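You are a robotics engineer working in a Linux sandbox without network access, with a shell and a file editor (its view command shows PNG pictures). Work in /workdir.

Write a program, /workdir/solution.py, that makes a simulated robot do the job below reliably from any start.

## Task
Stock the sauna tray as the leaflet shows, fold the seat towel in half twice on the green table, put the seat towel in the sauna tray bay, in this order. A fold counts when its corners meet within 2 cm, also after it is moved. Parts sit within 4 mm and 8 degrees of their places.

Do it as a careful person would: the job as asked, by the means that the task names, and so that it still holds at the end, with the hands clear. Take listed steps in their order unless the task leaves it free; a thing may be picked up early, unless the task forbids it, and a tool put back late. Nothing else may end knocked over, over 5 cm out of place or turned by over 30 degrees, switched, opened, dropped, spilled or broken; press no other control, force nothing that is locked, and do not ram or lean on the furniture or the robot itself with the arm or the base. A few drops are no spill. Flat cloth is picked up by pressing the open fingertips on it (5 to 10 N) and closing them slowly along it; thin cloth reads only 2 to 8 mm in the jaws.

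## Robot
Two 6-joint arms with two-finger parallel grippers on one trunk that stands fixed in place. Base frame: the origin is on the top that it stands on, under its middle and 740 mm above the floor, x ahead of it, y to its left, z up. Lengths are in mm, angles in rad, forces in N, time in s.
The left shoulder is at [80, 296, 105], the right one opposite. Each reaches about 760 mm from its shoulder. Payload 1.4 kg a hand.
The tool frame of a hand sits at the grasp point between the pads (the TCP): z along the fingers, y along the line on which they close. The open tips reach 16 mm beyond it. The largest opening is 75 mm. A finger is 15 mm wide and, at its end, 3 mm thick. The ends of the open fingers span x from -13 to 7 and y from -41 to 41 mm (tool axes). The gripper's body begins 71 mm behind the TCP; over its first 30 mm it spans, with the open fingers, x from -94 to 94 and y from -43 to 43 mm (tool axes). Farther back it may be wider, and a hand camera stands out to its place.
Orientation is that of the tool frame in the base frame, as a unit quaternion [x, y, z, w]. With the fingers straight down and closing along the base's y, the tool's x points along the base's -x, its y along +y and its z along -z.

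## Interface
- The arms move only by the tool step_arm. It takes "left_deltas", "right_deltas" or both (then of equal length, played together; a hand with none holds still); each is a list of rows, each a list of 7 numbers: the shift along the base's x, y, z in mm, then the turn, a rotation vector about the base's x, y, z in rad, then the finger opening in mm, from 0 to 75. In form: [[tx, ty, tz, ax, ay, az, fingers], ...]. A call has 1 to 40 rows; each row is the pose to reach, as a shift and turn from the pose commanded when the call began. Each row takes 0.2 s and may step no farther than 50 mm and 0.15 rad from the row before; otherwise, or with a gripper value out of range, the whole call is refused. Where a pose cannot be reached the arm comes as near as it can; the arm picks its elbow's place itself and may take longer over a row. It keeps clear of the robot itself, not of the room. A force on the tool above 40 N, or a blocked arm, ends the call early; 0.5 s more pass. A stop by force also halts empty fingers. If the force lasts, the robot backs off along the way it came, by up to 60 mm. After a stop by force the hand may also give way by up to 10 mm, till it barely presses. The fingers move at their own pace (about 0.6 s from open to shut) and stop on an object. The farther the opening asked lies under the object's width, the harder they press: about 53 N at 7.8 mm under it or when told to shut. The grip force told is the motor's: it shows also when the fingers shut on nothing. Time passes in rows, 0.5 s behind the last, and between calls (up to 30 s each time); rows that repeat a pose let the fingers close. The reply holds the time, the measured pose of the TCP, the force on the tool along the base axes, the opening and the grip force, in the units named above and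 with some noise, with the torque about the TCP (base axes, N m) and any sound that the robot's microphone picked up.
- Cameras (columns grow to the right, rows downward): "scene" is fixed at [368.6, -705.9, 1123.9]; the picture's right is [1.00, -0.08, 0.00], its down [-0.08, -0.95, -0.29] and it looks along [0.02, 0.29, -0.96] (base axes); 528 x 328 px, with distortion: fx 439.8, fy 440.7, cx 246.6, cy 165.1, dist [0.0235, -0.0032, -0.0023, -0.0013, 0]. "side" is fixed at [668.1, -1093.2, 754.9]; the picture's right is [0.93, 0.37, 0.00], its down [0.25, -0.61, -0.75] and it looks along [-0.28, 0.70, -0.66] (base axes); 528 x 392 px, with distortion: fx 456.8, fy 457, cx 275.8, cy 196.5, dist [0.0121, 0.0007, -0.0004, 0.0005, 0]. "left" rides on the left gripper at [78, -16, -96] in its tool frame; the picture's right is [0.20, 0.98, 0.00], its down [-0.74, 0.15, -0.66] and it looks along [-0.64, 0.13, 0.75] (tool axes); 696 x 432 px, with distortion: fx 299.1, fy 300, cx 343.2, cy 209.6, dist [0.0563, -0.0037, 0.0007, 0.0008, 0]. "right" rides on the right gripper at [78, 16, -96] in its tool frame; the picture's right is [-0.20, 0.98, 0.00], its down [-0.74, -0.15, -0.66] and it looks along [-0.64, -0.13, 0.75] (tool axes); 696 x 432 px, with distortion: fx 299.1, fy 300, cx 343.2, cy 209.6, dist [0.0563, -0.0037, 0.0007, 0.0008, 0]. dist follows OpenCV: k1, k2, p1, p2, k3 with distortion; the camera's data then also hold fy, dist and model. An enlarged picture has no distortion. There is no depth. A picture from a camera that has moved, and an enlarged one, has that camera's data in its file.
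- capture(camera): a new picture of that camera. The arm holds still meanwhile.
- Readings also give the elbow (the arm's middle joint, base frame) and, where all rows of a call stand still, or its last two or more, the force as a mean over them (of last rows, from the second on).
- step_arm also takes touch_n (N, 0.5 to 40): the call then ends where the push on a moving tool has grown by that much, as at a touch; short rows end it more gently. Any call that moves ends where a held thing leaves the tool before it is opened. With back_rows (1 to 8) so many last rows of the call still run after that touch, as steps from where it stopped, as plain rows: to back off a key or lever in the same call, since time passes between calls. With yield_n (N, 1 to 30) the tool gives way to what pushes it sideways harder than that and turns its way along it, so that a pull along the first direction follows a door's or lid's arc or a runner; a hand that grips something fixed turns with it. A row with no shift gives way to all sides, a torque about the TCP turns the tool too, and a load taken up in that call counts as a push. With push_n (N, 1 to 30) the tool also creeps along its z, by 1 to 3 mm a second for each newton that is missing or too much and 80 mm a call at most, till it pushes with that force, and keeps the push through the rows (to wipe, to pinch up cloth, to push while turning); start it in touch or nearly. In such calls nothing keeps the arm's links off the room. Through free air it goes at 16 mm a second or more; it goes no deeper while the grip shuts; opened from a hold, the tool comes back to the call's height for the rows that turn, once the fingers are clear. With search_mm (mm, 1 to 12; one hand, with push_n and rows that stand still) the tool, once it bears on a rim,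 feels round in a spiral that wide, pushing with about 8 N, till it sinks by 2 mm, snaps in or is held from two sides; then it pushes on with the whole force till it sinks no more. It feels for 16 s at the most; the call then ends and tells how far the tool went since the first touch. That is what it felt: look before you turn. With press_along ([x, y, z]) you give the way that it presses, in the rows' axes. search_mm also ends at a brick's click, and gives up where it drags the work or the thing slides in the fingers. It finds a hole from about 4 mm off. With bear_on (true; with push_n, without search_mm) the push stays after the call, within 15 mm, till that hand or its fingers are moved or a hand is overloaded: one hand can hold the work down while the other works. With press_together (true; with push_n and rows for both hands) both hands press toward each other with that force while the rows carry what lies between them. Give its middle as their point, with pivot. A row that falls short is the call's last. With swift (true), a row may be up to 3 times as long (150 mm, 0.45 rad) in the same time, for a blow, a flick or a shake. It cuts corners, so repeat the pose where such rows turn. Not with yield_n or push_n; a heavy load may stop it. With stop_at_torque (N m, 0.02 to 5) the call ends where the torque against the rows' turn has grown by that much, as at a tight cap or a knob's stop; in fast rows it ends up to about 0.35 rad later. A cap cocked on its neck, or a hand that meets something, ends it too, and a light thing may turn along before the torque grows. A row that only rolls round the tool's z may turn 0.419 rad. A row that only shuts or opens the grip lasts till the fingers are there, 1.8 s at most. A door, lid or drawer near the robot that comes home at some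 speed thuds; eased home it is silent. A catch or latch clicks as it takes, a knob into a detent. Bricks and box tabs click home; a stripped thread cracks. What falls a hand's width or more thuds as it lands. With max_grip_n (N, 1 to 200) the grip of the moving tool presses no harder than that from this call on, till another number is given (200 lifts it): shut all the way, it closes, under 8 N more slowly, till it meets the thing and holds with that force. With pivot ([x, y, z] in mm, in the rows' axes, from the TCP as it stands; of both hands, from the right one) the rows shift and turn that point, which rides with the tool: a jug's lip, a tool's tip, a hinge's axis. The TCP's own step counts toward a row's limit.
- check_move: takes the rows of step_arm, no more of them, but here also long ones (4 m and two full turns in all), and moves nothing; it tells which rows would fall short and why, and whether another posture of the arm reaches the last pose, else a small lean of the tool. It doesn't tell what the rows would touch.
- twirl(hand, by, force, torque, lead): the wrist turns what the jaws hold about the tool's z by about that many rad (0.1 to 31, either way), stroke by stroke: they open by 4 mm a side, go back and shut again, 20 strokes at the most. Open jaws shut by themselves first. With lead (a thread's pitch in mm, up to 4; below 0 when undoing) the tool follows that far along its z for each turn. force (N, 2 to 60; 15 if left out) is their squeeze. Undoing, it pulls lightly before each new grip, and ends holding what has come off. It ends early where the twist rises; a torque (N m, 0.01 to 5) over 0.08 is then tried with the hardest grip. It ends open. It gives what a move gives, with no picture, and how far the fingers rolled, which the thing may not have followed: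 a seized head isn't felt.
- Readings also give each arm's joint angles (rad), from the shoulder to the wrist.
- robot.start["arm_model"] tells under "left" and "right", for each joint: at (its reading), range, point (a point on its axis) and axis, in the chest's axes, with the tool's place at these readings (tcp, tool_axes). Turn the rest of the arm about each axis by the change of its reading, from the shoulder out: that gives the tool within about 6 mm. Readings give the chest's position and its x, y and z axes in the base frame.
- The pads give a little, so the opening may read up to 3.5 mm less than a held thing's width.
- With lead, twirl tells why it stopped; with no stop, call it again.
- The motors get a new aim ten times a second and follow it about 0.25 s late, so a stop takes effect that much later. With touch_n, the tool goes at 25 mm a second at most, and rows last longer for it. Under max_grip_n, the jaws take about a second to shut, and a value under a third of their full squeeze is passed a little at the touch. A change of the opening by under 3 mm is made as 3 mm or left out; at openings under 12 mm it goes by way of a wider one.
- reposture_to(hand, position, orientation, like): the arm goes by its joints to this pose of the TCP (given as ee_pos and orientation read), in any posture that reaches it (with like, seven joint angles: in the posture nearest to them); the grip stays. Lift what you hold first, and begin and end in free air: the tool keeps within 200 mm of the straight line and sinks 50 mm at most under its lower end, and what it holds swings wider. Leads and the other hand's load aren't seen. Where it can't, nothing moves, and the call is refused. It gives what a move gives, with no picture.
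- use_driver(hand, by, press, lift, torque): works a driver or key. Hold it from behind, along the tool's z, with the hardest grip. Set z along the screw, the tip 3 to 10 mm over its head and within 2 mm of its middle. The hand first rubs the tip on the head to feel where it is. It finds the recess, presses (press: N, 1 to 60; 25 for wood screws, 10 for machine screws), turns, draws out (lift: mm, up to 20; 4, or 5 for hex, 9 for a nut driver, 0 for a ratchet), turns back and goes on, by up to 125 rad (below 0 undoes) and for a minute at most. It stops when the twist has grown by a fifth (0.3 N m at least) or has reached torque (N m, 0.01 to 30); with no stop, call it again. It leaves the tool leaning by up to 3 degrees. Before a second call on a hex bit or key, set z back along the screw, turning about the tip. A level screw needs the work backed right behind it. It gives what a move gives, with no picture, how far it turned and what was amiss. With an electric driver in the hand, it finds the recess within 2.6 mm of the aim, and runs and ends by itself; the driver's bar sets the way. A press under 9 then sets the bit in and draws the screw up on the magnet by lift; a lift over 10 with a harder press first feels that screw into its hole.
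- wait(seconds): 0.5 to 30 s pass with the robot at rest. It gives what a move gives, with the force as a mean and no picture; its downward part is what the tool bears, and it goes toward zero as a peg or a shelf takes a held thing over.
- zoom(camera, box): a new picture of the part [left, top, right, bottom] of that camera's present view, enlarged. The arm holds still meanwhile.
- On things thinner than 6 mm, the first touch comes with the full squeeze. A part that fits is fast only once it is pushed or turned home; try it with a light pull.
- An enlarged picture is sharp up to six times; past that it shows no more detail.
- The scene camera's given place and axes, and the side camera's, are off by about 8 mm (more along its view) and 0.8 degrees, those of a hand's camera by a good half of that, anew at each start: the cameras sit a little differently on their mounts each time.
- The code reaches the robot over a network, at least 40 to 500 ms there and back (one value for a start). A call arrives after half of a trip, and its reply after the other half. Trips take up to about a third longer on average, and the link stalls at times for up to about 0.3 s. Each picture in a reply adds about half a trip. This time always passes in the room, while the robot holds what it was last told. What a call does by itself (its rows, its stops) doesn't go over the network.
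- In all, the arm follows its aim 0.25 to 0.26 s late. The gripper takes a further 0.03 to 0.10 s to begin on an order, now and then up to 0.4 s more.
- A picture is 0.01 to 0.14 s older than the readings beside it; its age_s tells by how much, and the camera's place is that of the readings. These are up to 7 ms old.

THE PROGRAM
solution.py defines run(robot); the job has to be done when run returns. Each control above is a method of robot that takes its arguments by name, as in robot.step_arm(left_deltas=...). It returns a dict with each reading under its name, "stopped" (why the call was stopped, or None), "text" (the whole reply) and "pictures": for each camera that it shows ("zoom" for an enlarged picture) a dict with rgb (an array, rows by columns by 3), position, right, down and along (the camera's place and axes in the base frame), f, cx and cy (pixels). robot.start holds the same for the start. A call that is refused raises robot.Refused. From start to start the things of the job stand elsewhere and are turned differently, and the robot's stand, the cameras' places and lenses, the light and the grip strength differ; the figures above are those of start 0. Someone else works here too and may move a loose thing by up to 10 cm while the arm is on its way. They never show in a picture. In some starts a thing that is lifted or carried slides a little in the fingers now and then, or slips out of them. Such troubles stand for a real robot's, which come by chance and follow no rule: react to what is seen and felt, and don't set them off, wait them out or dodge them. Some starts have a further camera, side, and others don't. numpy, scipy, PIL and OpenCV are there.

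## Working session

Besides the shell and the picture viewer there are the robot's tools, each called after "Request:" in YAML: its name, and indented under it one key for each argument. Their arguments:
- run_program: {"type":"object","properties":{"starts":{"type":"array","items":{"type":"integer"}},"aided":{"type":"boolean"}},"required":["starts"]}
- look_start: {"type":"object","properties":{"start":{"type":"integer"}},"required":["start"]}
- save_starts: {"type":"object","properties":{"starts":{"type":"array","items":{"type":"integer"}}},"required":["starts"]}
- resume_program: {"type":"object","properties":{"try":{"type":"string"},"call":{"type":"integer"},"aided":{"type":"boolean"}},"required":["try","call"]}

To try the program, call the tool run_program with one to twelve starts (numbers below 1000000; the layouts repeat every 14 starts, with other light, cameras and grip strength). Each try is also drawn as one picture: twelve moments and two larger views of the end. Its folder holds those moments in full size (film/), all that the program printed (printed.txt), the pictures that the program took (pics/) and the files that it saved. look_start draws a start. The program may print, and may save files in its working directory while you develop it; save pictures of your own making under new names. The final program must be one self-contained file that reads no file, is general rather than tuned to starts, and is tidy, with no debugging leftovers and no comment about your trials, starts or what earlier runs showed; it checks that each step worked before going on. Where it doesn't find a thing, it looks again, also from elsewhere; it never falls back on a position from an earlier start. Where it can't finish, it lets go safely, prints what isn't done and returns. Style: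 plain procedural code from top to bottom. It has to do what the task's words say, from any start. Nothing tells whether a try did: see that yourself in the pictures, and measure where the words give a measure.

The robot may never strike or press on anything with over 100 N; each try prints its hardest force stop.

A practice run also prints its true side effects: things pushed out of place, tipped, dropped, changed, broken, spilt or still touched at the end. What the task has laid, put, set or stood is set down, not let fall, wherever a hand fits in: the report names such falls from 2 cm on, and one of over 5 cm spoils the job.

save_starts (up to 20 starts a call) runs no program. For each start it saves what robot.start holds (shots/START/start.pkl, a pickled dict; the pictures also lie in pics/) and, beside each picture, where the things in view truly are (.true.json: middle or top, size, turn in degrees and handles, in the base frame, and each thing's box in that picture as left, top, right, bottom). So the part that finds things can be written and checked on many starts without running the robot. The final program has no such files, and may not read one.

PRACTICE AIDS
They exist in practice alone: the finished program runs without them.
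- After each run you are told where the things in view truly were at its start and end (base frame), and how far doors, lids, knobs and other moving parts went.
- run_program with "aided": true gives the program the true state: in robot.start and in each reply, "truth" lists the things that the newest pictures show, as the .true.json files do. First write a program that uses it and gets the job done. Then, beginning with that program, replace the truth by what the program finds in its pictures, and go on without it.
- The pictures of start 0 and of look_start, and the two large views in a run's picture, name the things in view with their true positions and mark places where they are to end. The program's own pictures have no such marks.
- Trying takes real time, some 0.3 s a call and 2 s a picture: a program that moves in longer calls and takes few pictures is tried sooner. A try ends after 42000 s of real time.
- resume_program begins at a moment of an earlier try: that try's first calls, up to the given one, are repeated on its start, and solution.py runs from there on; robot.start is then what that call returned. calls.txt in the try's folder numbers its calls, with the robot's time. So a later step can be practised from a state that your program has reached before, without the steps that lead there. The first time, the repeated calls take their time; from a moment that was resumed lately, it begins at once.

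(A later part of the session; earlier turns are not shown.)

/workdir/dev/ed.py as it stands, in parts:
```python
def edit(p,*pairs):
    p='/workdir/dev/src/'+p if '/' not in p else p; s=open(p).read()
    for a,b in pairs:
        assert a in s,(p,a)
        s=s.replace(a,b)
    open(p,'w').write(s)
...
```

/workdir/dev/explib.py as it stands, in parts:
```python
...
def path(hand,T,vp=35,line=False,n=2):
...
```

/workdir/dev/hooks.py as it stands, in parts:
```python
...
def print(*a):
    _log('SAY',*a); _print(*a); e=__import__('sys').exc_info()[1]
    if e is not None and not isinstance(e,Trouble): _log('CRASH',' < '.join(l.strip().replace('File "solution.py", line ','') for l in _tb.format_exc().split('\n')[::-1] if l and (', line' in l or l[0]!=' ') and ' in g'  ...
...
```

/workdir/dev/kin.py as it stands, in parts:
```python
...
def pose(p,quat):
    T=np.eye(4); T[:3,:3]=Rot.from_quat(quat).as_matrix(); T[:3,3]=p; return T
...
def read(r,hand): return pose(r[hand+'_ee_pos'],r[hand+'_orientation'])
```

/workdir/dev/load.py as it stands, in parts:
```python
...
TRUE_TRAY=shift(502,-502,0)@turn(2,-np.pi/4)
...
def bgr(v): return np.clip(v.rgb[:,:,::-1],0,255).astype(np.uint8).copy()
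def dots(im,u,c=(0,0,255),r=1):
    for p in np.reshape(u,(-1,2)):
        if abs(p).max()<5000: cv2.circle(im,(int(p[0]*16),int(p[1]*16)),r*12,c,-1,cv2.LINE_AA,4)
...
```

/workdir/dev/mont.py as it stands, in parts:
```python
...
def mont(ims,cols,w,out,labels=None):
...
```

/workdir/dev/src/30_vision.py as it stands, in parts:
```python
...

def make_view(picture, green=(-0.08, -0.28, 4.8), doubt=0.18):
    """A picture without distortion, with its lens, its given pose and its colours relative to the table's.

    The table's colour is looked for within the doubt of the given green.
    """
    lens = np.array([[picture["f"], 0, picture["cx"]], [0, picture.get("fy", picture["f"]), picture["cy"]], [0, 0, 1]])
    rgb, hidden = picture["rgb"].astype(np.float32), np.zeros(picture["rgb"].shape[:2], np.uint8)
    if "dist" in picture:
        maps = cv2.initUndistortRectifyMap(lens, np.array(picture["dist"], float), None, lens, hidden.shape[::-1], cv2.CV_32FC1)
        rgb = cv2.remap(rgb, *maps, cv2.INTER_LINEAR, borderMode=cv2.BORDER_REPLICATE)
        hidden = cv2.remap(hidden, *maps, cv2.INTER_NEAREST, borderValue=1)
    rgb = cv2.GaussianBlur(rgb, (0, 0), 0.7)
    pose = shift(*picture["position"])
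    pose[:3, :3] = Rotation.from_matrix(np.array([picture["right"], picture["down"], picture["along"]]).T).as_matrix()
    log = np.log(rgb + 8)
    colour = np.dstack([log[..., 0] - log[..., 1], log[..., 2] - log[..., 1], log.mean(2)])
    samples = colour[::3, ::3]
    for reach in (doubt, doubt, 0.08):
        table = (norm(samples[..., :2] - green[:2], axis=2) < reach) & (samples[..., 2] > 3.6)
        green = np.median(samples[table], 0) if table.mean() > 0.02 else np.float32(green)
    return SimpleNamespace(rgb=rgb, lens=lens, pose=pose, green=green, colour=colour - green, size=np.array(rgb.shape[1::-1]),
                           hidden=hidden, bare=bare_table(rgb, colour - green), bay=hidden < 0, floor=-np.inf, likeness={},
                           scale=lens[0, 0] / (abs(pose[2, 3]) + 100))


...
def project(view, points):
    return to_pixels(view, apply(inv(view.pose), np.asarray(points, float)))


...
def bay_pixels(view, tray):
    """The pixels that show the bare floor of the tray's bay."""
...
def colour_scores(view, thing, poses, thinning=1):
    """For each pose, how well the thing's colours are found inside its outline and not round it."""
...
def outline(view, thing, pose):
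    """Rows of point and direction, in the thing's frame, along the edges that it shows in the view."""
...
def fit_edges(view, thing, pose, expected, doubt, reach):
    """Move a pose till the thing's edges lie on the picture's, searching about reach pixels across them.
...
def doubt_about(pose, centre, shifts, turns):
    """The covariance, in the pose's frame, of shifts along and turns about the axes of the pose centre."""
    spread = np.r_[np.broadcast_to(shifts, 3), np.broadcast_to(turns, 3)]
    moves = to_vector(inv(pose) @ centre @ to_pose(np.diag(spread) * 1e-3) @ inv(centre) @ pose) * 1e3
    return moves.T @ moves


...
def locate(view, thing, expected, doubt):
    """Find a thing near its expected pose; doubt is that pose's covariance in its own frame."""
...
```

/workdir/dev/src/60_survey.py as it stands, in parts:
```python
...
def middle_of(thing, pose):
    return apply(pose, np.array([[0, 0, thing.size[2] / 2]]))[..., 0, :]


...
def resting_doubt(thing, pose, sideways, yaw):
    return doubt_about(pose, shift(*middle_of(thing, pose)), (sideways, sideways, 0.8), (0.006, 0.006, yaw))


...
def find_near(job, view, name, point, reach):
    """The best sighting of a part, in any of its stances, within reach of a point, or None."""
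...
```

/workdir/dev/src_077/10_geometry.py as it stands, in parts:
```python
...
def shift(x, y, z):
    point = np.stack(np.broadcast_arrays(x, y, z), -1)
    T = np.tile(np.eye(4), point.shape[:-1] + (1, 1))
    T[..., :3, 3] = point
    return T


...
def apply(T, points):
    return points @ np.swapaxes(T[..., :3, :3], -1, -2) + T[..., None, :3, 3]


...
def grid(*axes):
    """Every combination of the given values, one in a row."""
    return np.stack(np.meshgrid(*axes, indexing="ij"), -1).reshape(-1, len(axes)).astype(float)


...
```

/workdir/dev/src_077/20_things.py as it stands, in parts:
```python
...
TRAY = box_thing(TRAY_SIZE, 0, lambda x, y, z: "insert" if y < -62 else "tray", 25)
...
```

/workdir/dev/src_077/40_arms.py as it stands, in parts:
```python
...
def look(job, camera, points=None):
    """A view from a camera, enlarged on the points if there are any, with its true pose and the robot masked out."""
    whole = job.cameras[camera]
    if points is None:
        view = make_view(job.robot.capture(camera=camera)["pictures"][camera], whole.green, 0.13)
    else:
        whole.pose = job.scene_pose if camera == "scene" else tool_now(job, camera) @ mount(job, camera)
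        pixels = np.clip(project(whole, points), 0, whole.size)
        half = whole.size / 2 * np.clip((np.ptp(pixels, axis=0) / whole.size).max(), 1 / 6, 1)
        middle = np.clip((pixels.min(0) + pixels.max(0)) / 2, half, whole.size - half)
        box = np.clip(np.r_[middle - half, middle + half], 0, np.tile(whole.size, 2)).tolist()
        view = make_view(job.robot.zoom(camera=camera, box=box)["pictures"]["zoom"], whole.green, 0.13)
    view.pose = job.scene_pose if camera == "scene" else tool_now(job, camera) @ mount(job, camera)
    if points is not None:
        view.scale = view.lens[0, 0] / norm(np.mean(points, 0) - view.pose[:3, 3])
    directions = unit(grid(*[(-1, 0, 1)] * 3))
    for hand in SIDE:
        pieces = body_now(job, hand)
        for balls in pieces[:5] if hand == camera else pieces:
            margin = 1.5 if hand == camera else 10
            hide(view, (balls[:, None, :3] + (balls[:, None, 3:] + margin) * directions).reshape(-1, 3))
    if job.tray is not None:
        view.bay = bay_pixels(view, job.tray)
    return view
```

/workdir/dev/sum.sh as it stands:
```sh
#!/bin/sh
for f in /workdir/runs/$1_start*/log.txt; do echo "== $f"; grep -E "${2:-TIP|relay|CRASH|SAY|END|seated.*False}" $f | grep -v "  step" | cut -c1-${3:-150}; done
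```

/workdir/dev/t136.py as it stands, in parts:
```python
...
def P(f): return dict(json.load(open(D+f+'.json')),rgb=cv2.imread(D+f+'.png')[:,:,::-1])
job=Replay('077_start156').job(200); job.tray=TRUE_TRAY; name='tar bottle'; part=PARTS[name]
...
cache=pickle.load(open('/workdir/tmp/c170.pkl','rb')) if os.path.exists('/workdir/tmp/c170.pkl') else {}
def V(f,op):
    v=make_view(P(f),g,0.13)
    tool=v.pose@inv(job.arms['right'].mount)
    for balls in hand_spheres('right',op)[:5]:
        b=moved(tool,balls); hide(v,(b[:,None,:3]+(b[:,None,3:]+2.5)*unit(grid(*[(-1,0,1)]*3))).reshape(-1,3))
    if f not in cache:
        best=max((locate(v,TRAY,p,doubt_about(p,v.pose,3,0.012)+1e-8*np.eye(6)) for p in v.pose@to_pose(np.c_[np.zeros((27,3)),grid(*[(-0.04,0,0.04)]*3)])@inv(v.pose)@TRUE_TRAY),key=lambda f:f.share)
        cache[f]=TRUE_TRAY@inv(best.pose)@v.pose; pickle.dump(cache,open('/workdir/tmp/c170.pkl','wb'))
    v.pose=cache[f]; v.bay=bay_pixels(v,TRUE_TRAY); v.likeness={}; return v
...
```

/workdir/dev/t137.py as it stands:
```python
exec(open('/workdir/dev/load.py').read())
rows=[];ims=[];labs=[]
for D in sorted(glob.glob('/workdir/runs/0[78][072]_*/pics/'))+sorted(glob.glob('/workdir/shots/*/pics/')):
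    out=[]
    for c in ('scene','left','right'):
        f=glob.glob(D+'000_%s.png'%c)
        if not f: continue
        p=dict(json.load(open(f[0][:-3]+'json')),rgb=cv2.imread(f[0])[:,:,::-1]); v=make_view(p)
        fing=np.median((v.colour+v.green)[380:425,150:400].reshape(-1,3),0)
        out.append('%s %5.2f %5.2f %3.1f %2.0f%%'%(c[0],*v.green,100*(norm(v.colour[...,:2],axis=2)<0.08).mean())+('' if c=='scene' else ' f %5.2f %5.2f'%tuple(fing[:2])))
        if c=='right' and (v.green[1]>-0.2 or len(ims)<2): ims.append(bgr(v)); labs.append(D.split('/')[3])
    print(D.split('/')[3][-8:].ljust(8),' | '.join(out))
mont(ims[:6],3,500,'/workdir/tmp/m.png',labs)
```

View /workdir/tmp/m.png

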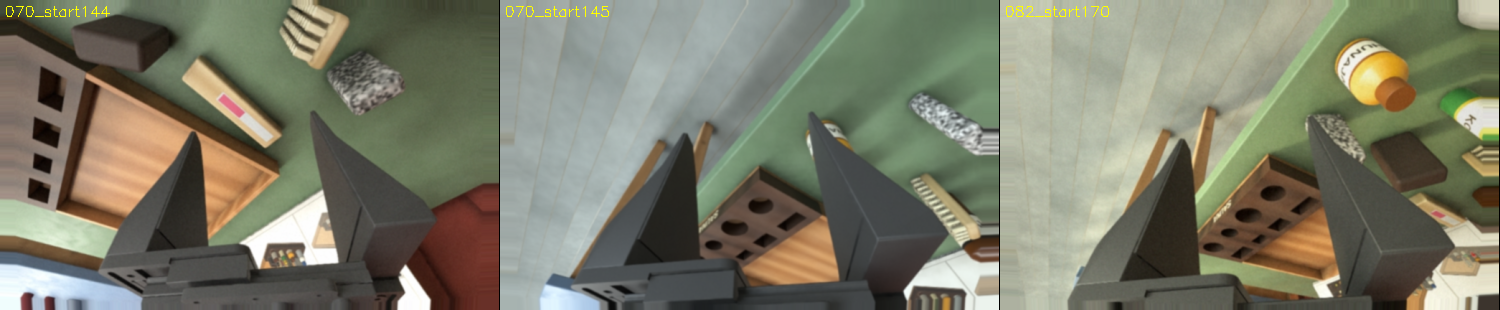

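```bash
cd /workdir/dev && python - <<'EOF'
from ed import *
edit('30_vision.py',
('green=(-0.08, -0.28, 4.8), doubt=0.18):','green=None):'),
("The table's colour is looked for within the doubt of the given green.","The table's colour is looked for near the given green, or else among the greenest of the picture's dull greens."),
('''    for reach in (doubt, doubt, 0.08):
''','''    if green is None:
        green = np.quantile(samples[(norm(samples[..., :2] - [-0.1, -0.28], axis=2) < 0.18) & (samples[..., 2] > 3.6)], 0.1, axis=0)
    for reach in (0.13, 0.13, 0.08):
'''))
EOF
sed -i 's/whole.green, 0.13)/whole.green)/' src/40_arms.py; sed -i 's/,g,0.13)/,g)/' load.py t136.py; grep -n "0\.13)" src/*.py hooks.py xlib.py; cd ..; python dev/t137.py 2>/dev/null | awk 'NF>5{print $1, $3,$4,$6, "|", $9-$14, $10-$15, $12, "|", $18-$23, $19-$24, $21}' | awk '{printf "%s   ", $0; if(NR%2==0) print ""}' | cut -c1-170 | head -40; python dev/t136.py | cut -c1-200
```

```text
start144 -0.12 -0.25 11% | -0.12 -0.18 39% | -0.13 -0.23 31%   start145 -0.16 -0.19 33% | -0.12 -0.21 32% | -0.15 -0.25 24%   
start146 -0.15 -0.26 17% | -0.12 -0.2 43% | -0.11 -0.24 32%   start147 -0.10 -0.31 26% | -0.09 -0.21 37% | -0.15 -0.25 16%   
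start148 -0.07 -0.27 25% | -0.1 -0.19 40% | -0.11 -0.25 31%   start149 -0.10 -0.29 28% | -0.08 -0.23 40% | -0.08 -0.24 24%   
start150 -0.11 -0.32 30% | -0.12 -0.19 32% | -0.16 -0.22 18%   start151 -0.11 -0.24 26% | -0.11 -0.18 35% | -0.15 -0.23 17%   
start152 -0.12 -0.30 29% | -0.16 -0.23 39% | -0.13 -0.26 24%   start153 -0.07 -0.28 28% | -0.1 -0.24 41% | -0.14 -0.25 20%   
start154 -0.10 -0.31 27% | -0.1 -0.19 41% | -0.14 -0.24 18%   start155 -0.19 -0.22 17% | -0.09 -0.21 40% | -0.16 -0.25 18%   
start156 -0.09 -0.30 18% | -0.09 -0.2 39% | -0.13 -0.24 17%   start157 -0.14 -0.27 30% | -0.08 -0.21 38% | -0.14 -0.23 18%   
start158 -0.16 -0.26 26% | -0.09 -0.21 40% | -0.09 -0.24 34%   start159 -0.12 -0.29 14% | -0.09 -0.22 36% | -0.14 -0.24 22%   
start160 -0.11 -0.32 25% | -0.1 -0.2 42% | -0.12 -0.24 35%   start161 -0.21 -0.21 20% | -0.12 -0.2 37% | -0.15 -0.24 17%   
start162 -0.10 -0.31 15% | -0.09 -0.21 39% | -0.09 -0.25 30%   start163 -0.14 -0.23 21% | -0.1 -0.2 42% | -0.09 -0.24 23%   
start164 -0.09 -0.29 31% | -0.12 -0.19 38% | -0.15 -0.23 17%   start165 -0.16 -0.26 30% | -0.1 -0.22 36% | -0.15 -0.25 16%   
start168 -0.12 -0.29 25% | -0.11 -0.19 38% | -0.14 -0.23 19%   start169 -0.14 -0.22 16% | -0.11 -0.2 40% | -0.14 -0.25 19%   
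start166 -0.10 -0.31 28% | -0.1 -0.22 39% | -0.08 -0.25 26%   start167 -0.10 -0.28 30% | -0.11 -0.2 44% | -0.14 -0.24 22%   
start170 -0.11 -0.32 20% | -0.08 -0.21 43% | -0.12 -0.26 18%   start171 -0.09 -0.25 20% | -0.1 -0.21 41% | -0.15 -0.24 17%   
start172 -0.08 -0.31 31% | -0.11 -0.21 39% | -0.1 -0.25 33%   start173 -0.17 -0.28 30% | -0.12 -0.17 34% | -0.14 -0.24 25%   
start175 -0.10 -0.28 12% | -0.12 -0.19 38% | -0.15 -0.23 18%   start177 -0.13 -0.26 20% | -0.11 -0.19 43% | -0.09 -0.24 23%   
0 -0.06 -0.29 28% | -0.13 -0.24 39% | -0.16 -0.24 16%   1 -0.14 -0.29 22% | -0.1 -0.21 39% | -0.15 -0.25 18%   
10 -0.12 -0.28 25% | -0.11 -0.19 37% | -0.14 -0.23 18%   11 -0.10 -0.27 26% | -0.08 -0.23 37% | -0.14 -0.21 17%   
112 -0.11 -0.27 22% | -0.63 -0.07 42% | -0.15 -0.23 17%   113 -0.07 -0.34 26% | -0.14 -0.21 37% | -0.15 -0.24 19%   
114 -0.05 -0.33 33% | -0.46 -0.13 43% | -0.14 -0.23 18%   115 -0.08 -0.25 30% | -0.11 -0.21 41% | -0.16 -0.25 17%   
116 -0.09 -0.30 27% | -0.74 -0.09 39% | -0.11 -0.24 35%   117 -0.11 -0.34 34% | -0.19 -0.19 38% | -0.16 -0.22 22%   
118 -0.16 -0.27 25% | -0.09 -0.21 40% | -0.09 -0.26 32%   119 -0.08 -0.33 12% | -0.08 -0.22 38% | -0.15 -0.25 15%   
12 -0.10 -0.24 20% | -0.09 -0.22 42% | -0.08 -0.25 27%   120 -0.17 -0.20 24% | -0.11 -0.19 39% | -0.1 -0.25 27%   
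121 -0.12 -0.31 22% | -0.1 -0.23 38% | -0.07 -0.23 23%   122 -0.13 -0.25 24% | -0.1 -0.2 40% | -0.15 -0.24 17%   
123 -0.08 -0.33 31% | -0.12 -0.2 31% | -0.15 -0.22 17%   124 -0.20 -0.24 22% | -0.4 -0.17 40% | -0.07 -0.25 26%   
125 -0.10 -0.30 25% | -0.13 -0.21 41% | -0.2 -0.12 21%   126 -0.15 -0.24 13% | -0.08 -0.23 40% | -0.16 -0.24 17%   
127 -0.13 -0.22 19% | -0.12 -0.17 39% | -0.14 -0.24 19%   128 -0.09 -0.30 15% | -0.11 -0.22 38% | -0.14 -0.25 18%   
129 -0.12 -0.28 34% | -0.14 -0.2 39% | -0.15 -0.25 18%   13 -0.09 -0.32 23% | -0.13 -0.21 39% | -0.15 -0.24 20%   
130 -0.12 -0.26 29% | -0.11 -0.19 39% | -0.1 -0.25 31%   131 -0.08 -0.32 31% | -0.12 -0.19 31% | -0.16 -0.24 22%   
2 -0.09 -0.30 32% | -0.76 -0.08 43% | -0.14 -0.23 18%   3 -0.09 -0.30 25% | -0.12 -0.18 38% | -0.15 -0.22 19%   
4 -0.18 -0.26 15% | -0.14 -0.22 39% | -0.1 -0.25 34%   5 -0.09 -0.29 29% | -0.09 -0.21 36% | -0.15 -0.24 24%   
6 -0.12 -0.25 25% | -0.14 -0.15 39% | -0.12 -0.23 32%   7 -0.20 -0.24 27% | -0.11 -0.18 37% | -0.15 -0.23 17%   
8 -0.16 -0.28 20% | -0.09 -0.2 40% | -0.11 -0.24 28%   9 -0.10 -0.30 27% | -0.09 -0.22 42% | -0.08 -0.24 23%   
368_right locate 0.61 0.65 [-0.12  0.67  0.34] near ('0.62 0.67', array([-0.21,  0.87,  0.3 ])) sight [-0.12  0.67  0.34] [-0.11 -0.35  4.59]
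       brown glass [ 0.51 -0.23 -0.59] like 0.82 bay 0.00
       black [ 0.26  0.15 -0.43] like 0.91 bay 0.00
       label [0.13 0.17 0.41] like 0.85 bay 0.00
370_right locate 0.57 0.63 [-0.05 -5.73 -0.63] near ('0.57 0.62', array([-0.25, -5.92, -0.49])) sight [-0.05 -5.73 -0.63] [-0.08 -0.34  4.4 ]
       brown glass [ 0.52 -0.32 -0.44] like 0.81 bay 0.00
       black [ 0.15  0.16 -0.64] like 0.61 bay 0.00
       label [0.09 0.19 1.03] like 0.65 bay 0.00
398_right locate 0.55 0.61 [-0.04  0.88  0.46] near ('0.55 0.62', array([-0.1 ,  1.04,  0.31])) sight [-0.04  0.88  0.46] [-0.09 -0.35  4.46]
       brown glass [ 0.5  -0.22 -0.5 ] like 0.76 bay 0.00
       black [ 0.27  0.15 -0.43] like 0.88 bay 0.00
       label [0.11 0.17 0.68] like 0.81 bay 0.00
458_right locate 0.57 0.65 [-0.77  0.73  0.01] near ('0.57 0.65', array([-0.73,  0.76, -0.02])) sight [-0.77  0.73  0.01] [-0.1  -0.35  4.53]
       brown glass [ 0.53 -0.27 -0.64] like 0.73 bay 0.00
       black [ 0.16  0.16 -0.5 ] like 0.68 bay 0.00
       label [0.11 0.18 0.61] like 0.78 bay 0.00
497_right locate 0.26 0.44 [ 4.64 -1.84  0.35] near ('0.27 0.42', array([ 6.15, -2.85, -0.3 ])) sight [ 1.72 -0.64 -0.51] [-0.11 -0.34  4.77]
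       brown glass [ 0.64 -0.31 -0.99] like 0.44 bay 0.02
       black [ 0.24  0.08 -1.15] like 0.56 bay 0.00
       label [0.19 0.13 0.28] like 0.88 bay 0.00
504_right locate 0.26 0.43 [ 3.83 -1.62  0.81] near ('0.36 0.32', array([ 8.7 , -1.74, -0.32])) sight [ 2.12 -0.86 -0.61] [-0.09 -0.35  4.82]
       brown glass [ 0.66 -0.29 -0.98] like 0.45 bay 0.02
       black [ 0.25  0.12 -1.1 ] like 0.61 bay 0.00
       label [0.17 0.14 0.26] like 0.91 bay 0.00
594_right locate 0.31 0.44 [ 4.35 -2.02  0.1 ] near ('0.33 0.36', array([-7. ,  5.9,  0. ])) sight [ 1.86 -1.   -0.75] [-0.1  -0.34  4.71]
       brown glass [ 0.66 -0.32 -0.9 ] like 0.46 bay 0.00
       black [ 0.24  0.11 -1.07] like 0.61 bay 0.00
       label [0.18 0.13 0.32] like 0.90 bay 0.00
597_right locate 0.32 0.55 [ 1.1  -2.65 -0.01] near ('0.37 0.29', array([-3.21, -5.  ,  0.37])) sight [ 1.12 -2.54  0.13] [-0.13 -0.37  4.77]
       brown glass [ 0.69 -0.45 -0.76] like 0.39 bay 0.00
       black [ 0.3   0.14 -0.77] like 0.99 bay 0.00
625_right locate 0.39 0.64 [ 1.69 -0.53 -0.03] near ('0.38 0.63', array([ 2.15, -0.68, -0.22])) sight [ 1.69 -0.53 -0.03] [-0.09 -0.34  4.71]
       brown glass [ 0.61 -0.26 -0.9 ] like 0.49 bay 0.00
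       black [ 0.22  0.14 -0.94] like 0.68 bay 0.00
       label [0.18 0.13 0.3 ] like 0.96 bay 0.00
```

```bash
cd /workdir && cat > dev/t138.py <<'EOF'
exec(open('/workdir/dev/t136.py').read().split("ims=[]")[0])
gs=make_view(P('001_scene')).green; v0=make_view(P('475_zoom'),gs); given=v0.pose.copy()
best=max((locate(v0,TRAY,p,doubt_about(p,v0.pose,6,0.012)+1e-8*np.eye(6)) for p in shift(*grid([-15,0,15],[-15,0,15],[0]).T)@TRUE_TRAY),key=lambda f:f.share); SP=TRUE_TRAY@inv(best.pose)@given
ims=[];labs=[]
for n in list(range(481,510))+list(range(626,631)):
    f='%d_zoom'%n
    if not os.path.exists(D+f+'.png'): continue
    v=make_view(P(f),gs)
    if norm((v.pose-given)[:3,3])<1: v.pose=SP; cam='s'
    else:
        k=max(k for k in cache if int(k[:3])<n); v=make_view(P(f),g); v.pose=cache[k]; cam='r'
    px=project(v,middle_of(part,ly)[None])[0]
    if (px<40).any() or (px>v.size-40).any(): continue
    v.scale=v.lens[0,0]/norm((v.pose-ly)[:3,3]); v.bay=bay_pixels(v,TRUE_TRAY); v.likeness={}; job.poses[name]=ly
    t=time.time(); b=find_near(job,v,name,middle_of(part,ly),16); t=time.time()-t; o,_,sh=fit_edges(v,part,ly,ly,resting_doubt(part,ly,4,0.1),7)
    print(f,cam,'scale %.1f'%v.scale,'near',b and ('%.2f %.2f'%(b.colour,b.share),middle_of(part,b.pose)-middle_of(part,ly)),'outline %.2f %.2f'%(colour_scores(v,part,o[None])[0],sh),middle_of(part,o)-middle_of(part,ly),'%.1fs'%t)
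    im=bgr(v); im[v.bay]//=np.uint8([1,1,2]); dots(im,project(v,apply(o,outline(v,part,o)[:,:3])))
    if b: dots(im,project(v,apply(b.pose,outline(v,part,b.pose)[::2,:3])),(255,255,0))
    ims.append(im); labs.append(f)
mont(ims,4,450,'/workdir/tmp/m.png',labs)
EOF
python dev/t138.py
```

```text
487_zoom s scale 0.8 near ('0.58 0.66', array([ 0.78,  0.62, -0.04])) outline 0.58 0.63 [ 0.91  0.51 -0.04] 0.2s
492_zoom s scale 1.7 near ('0.54 0.61', array([ 1.  ,  0.48, -0.09])) outline 0.54 0.62 [ 1.    0.38 -0.08] 0.2s
498_zoom r scale 1.3 near ('0.36 0.66', array([3.59, 0.12, 0.38])) outline 0.36 0.66 [3.73 0.08 0.28] 0.4s
499_zoom r scale 1.3 near ('0.41 0.31', array([1.62, 1.05, 0.05])) outline 0.38 0.66 [3.68 0.12 0.29] 0.4s
501_zoom r scale 1.3 near ('0.38 0.27', array([-10.43,   9.38,   0.07])) outline 0.32 0.64 [ 3.09 -1.19  0.01] 0.3s
502_zoom r scale 1.3 near ('0.33 0.35', array([ 8.37, -3.27, -0.33])) outline 0.32 0.61 [ 3.2  -1.12 -0.04] 0.4s
507_zoom r scale 1.5 near ('0.34 0.29', array([10.47, -2.06, -0.11])) outline 0.28 0.62 [ 1.98 -0.86 -0.23] 0.5s
508_zoom r scale 1.5 near ('0.37 0.26', array([10.72, -2.79, -0.07])) outline 0.29 0.61 [ 1.88 -0.8  -0.2 ] 0.5s
626_zoom r scale 1.4 near ('0.27 0.41', array([-5.52,  5.3 ,  0.14])) outline 0.27 0.61 [ 1.96 -0.94 -0.19] 0.4s
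627_zoom r scale 1.4 near ('0.29 0.33', array([-6.37,  5.24,  0.24])) outline 0.27 0.61 [ 1.94 -0.85 -0.12] 0.4s
628_zoom r scale 1.4 near ('0.40 0.33', array([-7.99,  7.28, -0.03])) outline 0.36 0.64 [ 1.91 -0.52 -0.03] 0.3s
629_zoom r scale 1.4 near ('0.37 0.36', array([-7.35,  6.96, -0.03])) outline 0.34 0.63 [ 1.86 -0.53 -0.02] 0.3s
```

View /workdir/tmp/m.png

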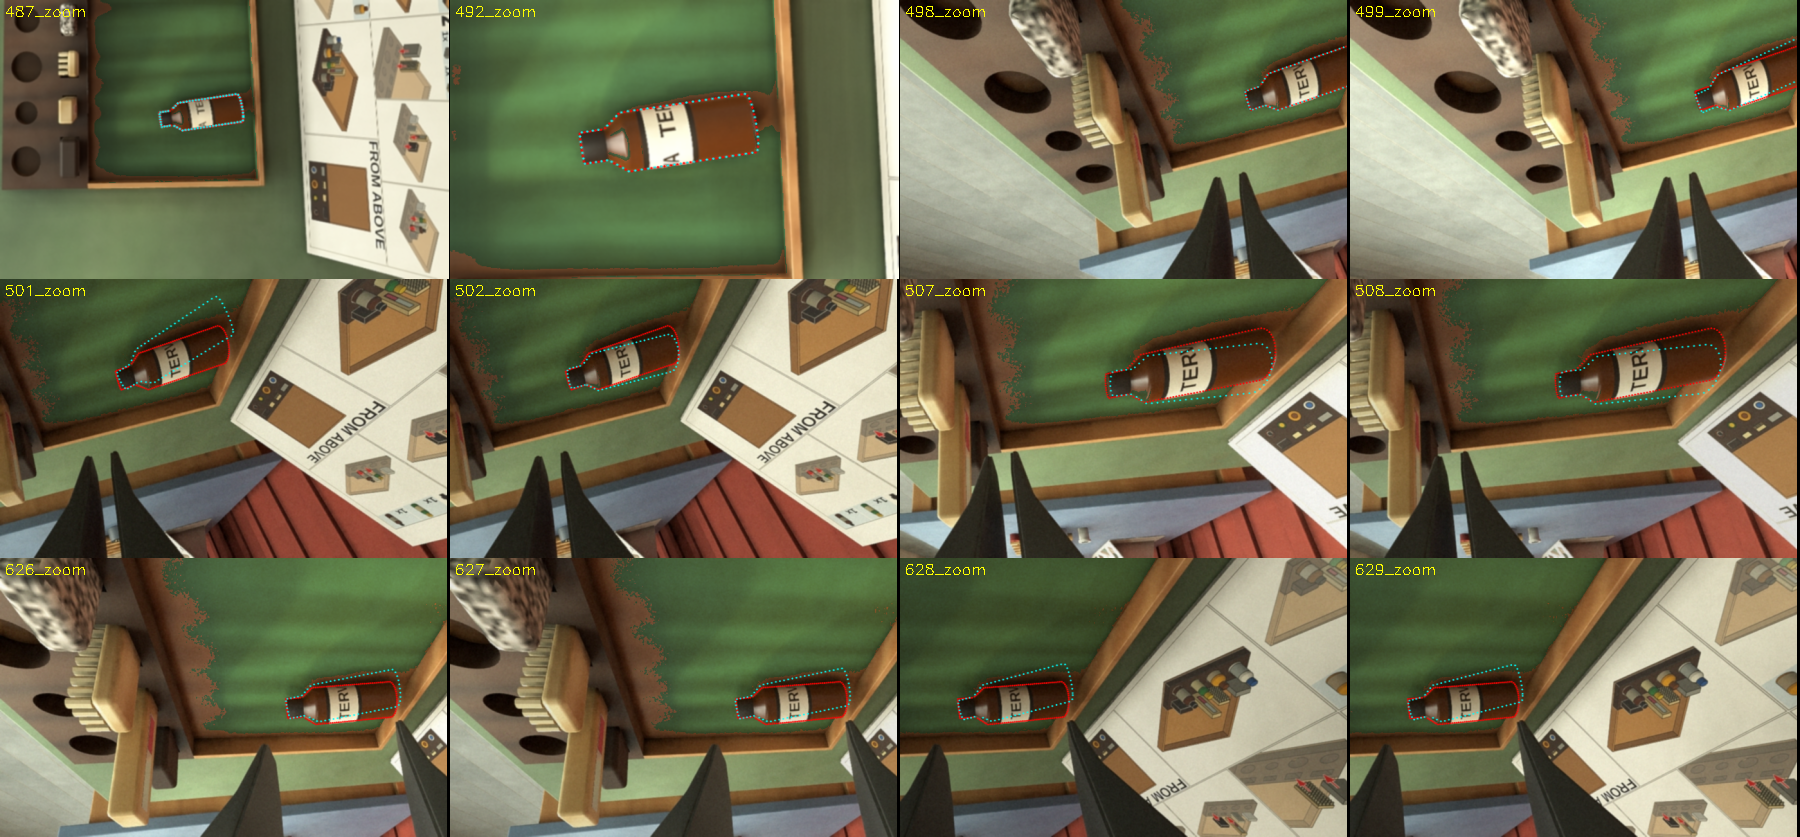

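```bash
cd /workdir && ls runs | tail -12 && sh dev/sum.sh 082 "SAY|CRASH|END|STACK|SIDES" 130 | sed -n '/173/,/start175/p' | head -80
```

```text
078_start159
079_start165
080_start152
081_start149
082_start166
082_start167
082_start170
082_start171
082_start172
082_start173
082_start175
082_start177
== /workdir/runs/082_start173/log.txt
134 t217 SAY Trying again: the sand timer slipped in the fingers.
200 t299 SAY Trying again: the sand timer has slid in the fingers.
263 t393 SAY Trying again: the sand timer has slid in the fingers.
364 t538 SAY Trying again: the sand timer slipped in the fingers.
452 t686 SAY Trying again: the sand timer has slid in the fingers.
555 t855 SAY Trying again: the birch bottle slipped in the fingers.
1049 t1967 SAY Trying again: the right hand has no room to pinch the towel.
1123 t2147 SAY Trying again: the towel would not lie flat.
1126 t2159 CRASH SystemError: call cap < 2747, in _cap < 2345, in spread < 2483, in fold_towel < 2535, in finish_towel < 2542, in 
1126 t2159 END cpu 322 rss 752 8
== /workdir/runs/082_start175/log.txt
```

```bash
cd /workdir && cat dev/src/92_spreading.py
```

```text
# ---------------------------------------------------------------- spreading the towel

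# Where over the desk the towel hangs, the left hand's heading there, and the rolls that a hand may take on the way.
HANG_X, HANG_Z, HANG_YAW = 75, 410, -1.05
ROLLS = np.linspace(-1.9, 1.9, 13)


def desk_place(job, hand):
    return (inv(job.desk) @ tool_now(job, hand))[:3, 3]


def half_span(job):
    return norm(desk_place(job, "left") - desk_place(job, "right")) / 2


def edge_frame(tips):
    """The frame on the table midway between the left and right hand's tips; x is square to the edge, ahead of the hands."""
    left, right = tips["left"].point, tips["right"].point
    return shift(*(left + right)[:2] / 2, 0) @ turn(2, heading(left - right) - np.pi / 2)


def corners_of(edge, frame, end):
    """For each hand, the outline's corner on its side, at the frame's near end (-1) or far end (1)."""
    return {hand: farthest(edge, frame[:3, :3] @ [end, -SIDE[hand], 0]) for hand in SIDE}


def span(tips):
    return norm(tips["left"].point - tips["right"].point)


def unlike_hem(edge, tips, first, second):
    """How unlike a short edge of the towel the outline is, from one of its tips on to another."""
    steps = [(tip.index - first.index) % len(edge) for tip in (second, *tips)]
    return min(abs(2 * steps[0] - TOWEL_SIDES[0]) / 25, 2) + 0.8 * min(sum(0 < step < steps[0] for step in steps), 2)


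def hoist_costs(job, places):
    """The ways to lift the towel from each hand's place to where it hangs, in steps at which the hands may roll.

    Gives each hand's poses by step and roll, and what the best way on costs by step and both hands' rolls.
    """
    flat = {hand: complex(*apply(inv(job.desk), place[None])[0, :2]) for hand, place in places.items()}
    middle, share = np.mean(list(flat.values())) + 1e-6, np.clip(np.arange(-2, 13) / 12, 0, 1)
    poses, own, bodies = {}, dict.fromkeys(SIDE, np.zeros((1, 1))), {hand: np.vstack(body_now(job, hand))[None, None] for hand in SIDE}
    for hand, place in places.items():
        offset = flat[hand] - middle
        way = middle + share * (HANG_X - middle) + offset * (-SIDE[hand] * 1j * min(abs(offset), 125) / offset) ** share
        points = apply(job.desk, np.c_[way.real, way.imag, np.linspace(place[2] + 35, HANG_Z, len(share))])[:, None]
        yaws = heading(points - arm_foot(hand)) + ROLLS
        poses[hand] = tool_at(points, yaws, 0)
        room, bodies[hand] = own_clearance(job, hand, within_reach(job, hand, poses[hand]), 5, solids_but(job))
        astray = yaws - heading(job.desk[:3, 0]) + SIDE[hand] * HANG_YAW
        own[hand] = np.maximum(12 - room, 0) ** 2 + astray ** 2 * (0.1 + 100 * (share[:, None] == 1))
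    bodies = [np.broadcast_to(body, (len(share), *body.shape[1:])) for body in bodies.values()]
    between = np.array([apart(left[:, None], right) for left, right in zip(*bodies)])
    costs = own["left"][:, :, None] + own["right"][:, None] + np.maximum(ARM_GAP + 16 - between, 0) ** 2
    for step in reversed(range(len(share) - 1)):
        costs[step] += cv2.erode(costs[step + 1], None)
    return poses, costs


def nearest_roll(poses, tool):
    return (poses[0, :, :3, 1] @ tool[:3, 1]).argmax()


def hoist(job, hands):
    """Lift the towel till it hangs from the hands, which roll on the way so as to keep apart."""
    poses, costs = hoist_costs(job, {hand: tool_now(job, hand)[:3, 3] for hand in hands})
    rolls = [[nearest_roll(poses[hand], tool_now(job, hand)) if hand in hands else 0 for hand in SIDE]]
    cells = np.argwhere(costs[0] >= 0)
    for cost in costs[1:]:
        rolls.append(cells[np.where(abs(cells - rolls[-1]).max(1) < 2, cost.ravel(), np.inf).argmin()])
    draw(job, {hand: poses[hand][np.arange(len(costs)), roll] for hand, roll in zip(SIDE, np.transpose(rolls)) if hand in hands}, 30)


def pinches_in_reach(job, hand, edge, tips):
    """For each tip at or close to which the hand has room to pinch: the tip, what it is worth, and the ways to pinch it."""
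    for tip in tips:
        for aside in (0, 14, -14, 24, -24):
            with suppress(Trouble):
                spot = corner_at(edge, (tip.index + aside) % len(edge))
                plans = plan_pinches(job, hand, spot, across(spot.inward), 31)
                if plans[0].score > 0:
                    yield tip, 0.3 * tip.merit - 0.02 * abs(aside) + job.rng.uniform(0, 0.3), plans
                    break


def best_together(job, lefts, rights):
    """The score of the best two of these pinches from which the hands can lift the towel, and the two."""
    poses, costs = hoist_costs(job, {plan.hand: plan.poses[-1, :3, 3] for plan in (lefts[0], rights[0])})
    rolls, bodies = [], []
    for hand, plans in zip(SIDE, (lefts, rights)):
        rolls.append([nearest_roll(poses[hand], plan.poses[-1]) for plan in plans])
        tools = shift(0, 0, [0, 60 * (hand == "right")]) @ [plan.poses[[-1, 0]] for plan in plans]
        bodies.append(own_clearance(job, hand, joints_for(job, hand, tools), 40, [])[1].reshape(len(plans), -1, 4))
    cost = costs[0][np.ix_(*rolls)] + 3 * np.maximum(ARM_GAP + 16 - apart(bodies[0][:, None], bodies[1]), 0) ** 2
    scores = 0.07 * np.add.outer([plan.score for plan in lefts], [plan.score for plan in rights]) - cost / 200
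    i, j = np.unravel_index(scores.argmax(), scores.shape)
    return scores[i, j], [lefts[i], rights[j]]


def choose_pinches(job, edge):
    """A pinch for each hand, most likely at the two ends of a short edge; or for one hand if no two can be made."""
    found, pairs = tips_of(edge), []
    options = {hand: list(pinches_in_reach(job, hand, edge, found[:8])) for hand in SIDE}
    choices = [(merit + 0.07 * plans[0].score - 5, plans[:1]) for hand in SIDE for _, merit, plans in options[hand]]
    for (left, left_merit, lefts), (right, right_merit, rights) in product(*options.values()):
        tips = {"left": lefts[0].tip, "right": rights[0].tip}
        askew = np.arccos(edge_frame(tips)[:3, 0] @ job.desk[:3, 0])
        unlike = min(unlike_hem(edge, found, left, right), unlike_hem(edge, found, right, left))
        if span(tips) > 170 and askew < 2:
            pairs.append((left_merit + right_merit - 0.2 * askew - unlike, lefts, rights))
    for merit, lefts, rights in sorted(pairs, key=lambda pair: -pair[0])[:8]:
        score, plans = best_together(job, lefts, rights)
        choices.append((merit + score, plans))
    if not choices:
        raise Trouble("the towel lies out of reach")
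    return max(choices, key=lambda choice: choice[0])[1]


def stretch(job):
    """Part the hands till the cloth that hangs from them holds them back. Gives half their distance."""
    lags = []
    while half_span(job) < 250 and (len(lags) < 2 or lags[-1] < 7):
        wanted = half_span(job) + 14
        sweep(job, both_hands([(HANG_X, wanted, HANG_Z, HANG_YAW, 0)]), 8)
        lags.append(wanted - half_span(job))
    sweep(job, both_hands([(HANG_X, half_span(job) - sum(lags[-2:]) - 6, HANG_Z, HANG_YAW, 0)]))
    return half_span(job)


def lay_out(job, hands):
    """Let the towel hang from the hands, and draw it away from the robot so that its lower part trails on the table.

    The length for which there is no room goes into a pleat, and the held edge comes to lie flat beyond that.
    If it is longer than a short edge, it is laid aside, so that the towel's right edge can be taken next.
    """
    hoist(job, hands)
    half = min(stretch(job), 175) if len(hands) == 2 else 0
    stops = [(HANG_X, 385, 0), (190, 335, 0), (275, 285, 0), (285, 200, 0.1), (220, 90, 0.2), (235, 50, 0.3), (290, 34, 0.3)]
    ways = both_hands([(x, half, z, HANG_YAW, tilt) for x, z, tilt in stops])
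    if 2 * half > TOWEL_SIDES[0]:
        ways["left"][3:, :2] = [(240, 200), (170, 220), (140, 225), (130, 230)]
        ways["right"][3:, :2] = [(275, -90), (255, 20), (250, 45), (250, 60)]
    sweep(job, {hand: ways[hand] for hand in hands})
    let_down(job, {hand: job.desk[:3, :3] @ [-1, SIDE[hand], 0] for hand in hands})


def free_hands(job, lifted=45):
    """Lay out what the hands have lifted of the towel so high, with one hand if both can't; let go, and park the arms."""
    hands = sorted((hand for hand in SIDE if tool_now(job, hand)[2, 3] > lifted), key=lambda hand: gap(job, hand))
    for count in (2, 1, 0, 0):
        hands = [hand for hand in hands if holds_cloth(job, hand)][:count]
        for step, hand in product((release, park), SIDE):
            job.arms[hand].sheets = 1
            if hand not in hands:
                with suppress(Trouble):
                    step(job, hand)
        if hands:
            with suppress(Trouble):
                lay_out(job, hands)


def spread(job):
    """Lay the towel out till a short edge lies straight, with both its corners flat, towards the robot. Gives the corners."""
    for attempt in range(7):
        for edge in islice(towel_outlines(job), 2):
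            corners = corners_of(edge, job.desk, -1)
            hem = inv(job.desk) @ edge_frame(corners)
            if (attempt and all(corner.square and corner.runs.min() > 50 for corner in corners.values())
                    and abs(span(corners) - TOWEL_SIDES[0]) < 18 and hem[0, 0] > 0.9 and hem[0, 3] < 160):
                return corners
        try:
            plans = choose_pinches(job, edge)
            for plan in plans:
                take_tip(job, plan.hand, plan.tip, plan.yaw, crumpled=True)
            lay_out(job, [plan.hand for plan in plans])
        except Trouble as trouble:
            print(f"Trying again: {trouble}.")
            free_hands(job, 0 if attempt % 3 == 2 else 120)
    raise Trouble("the towel would not lie flat")
```

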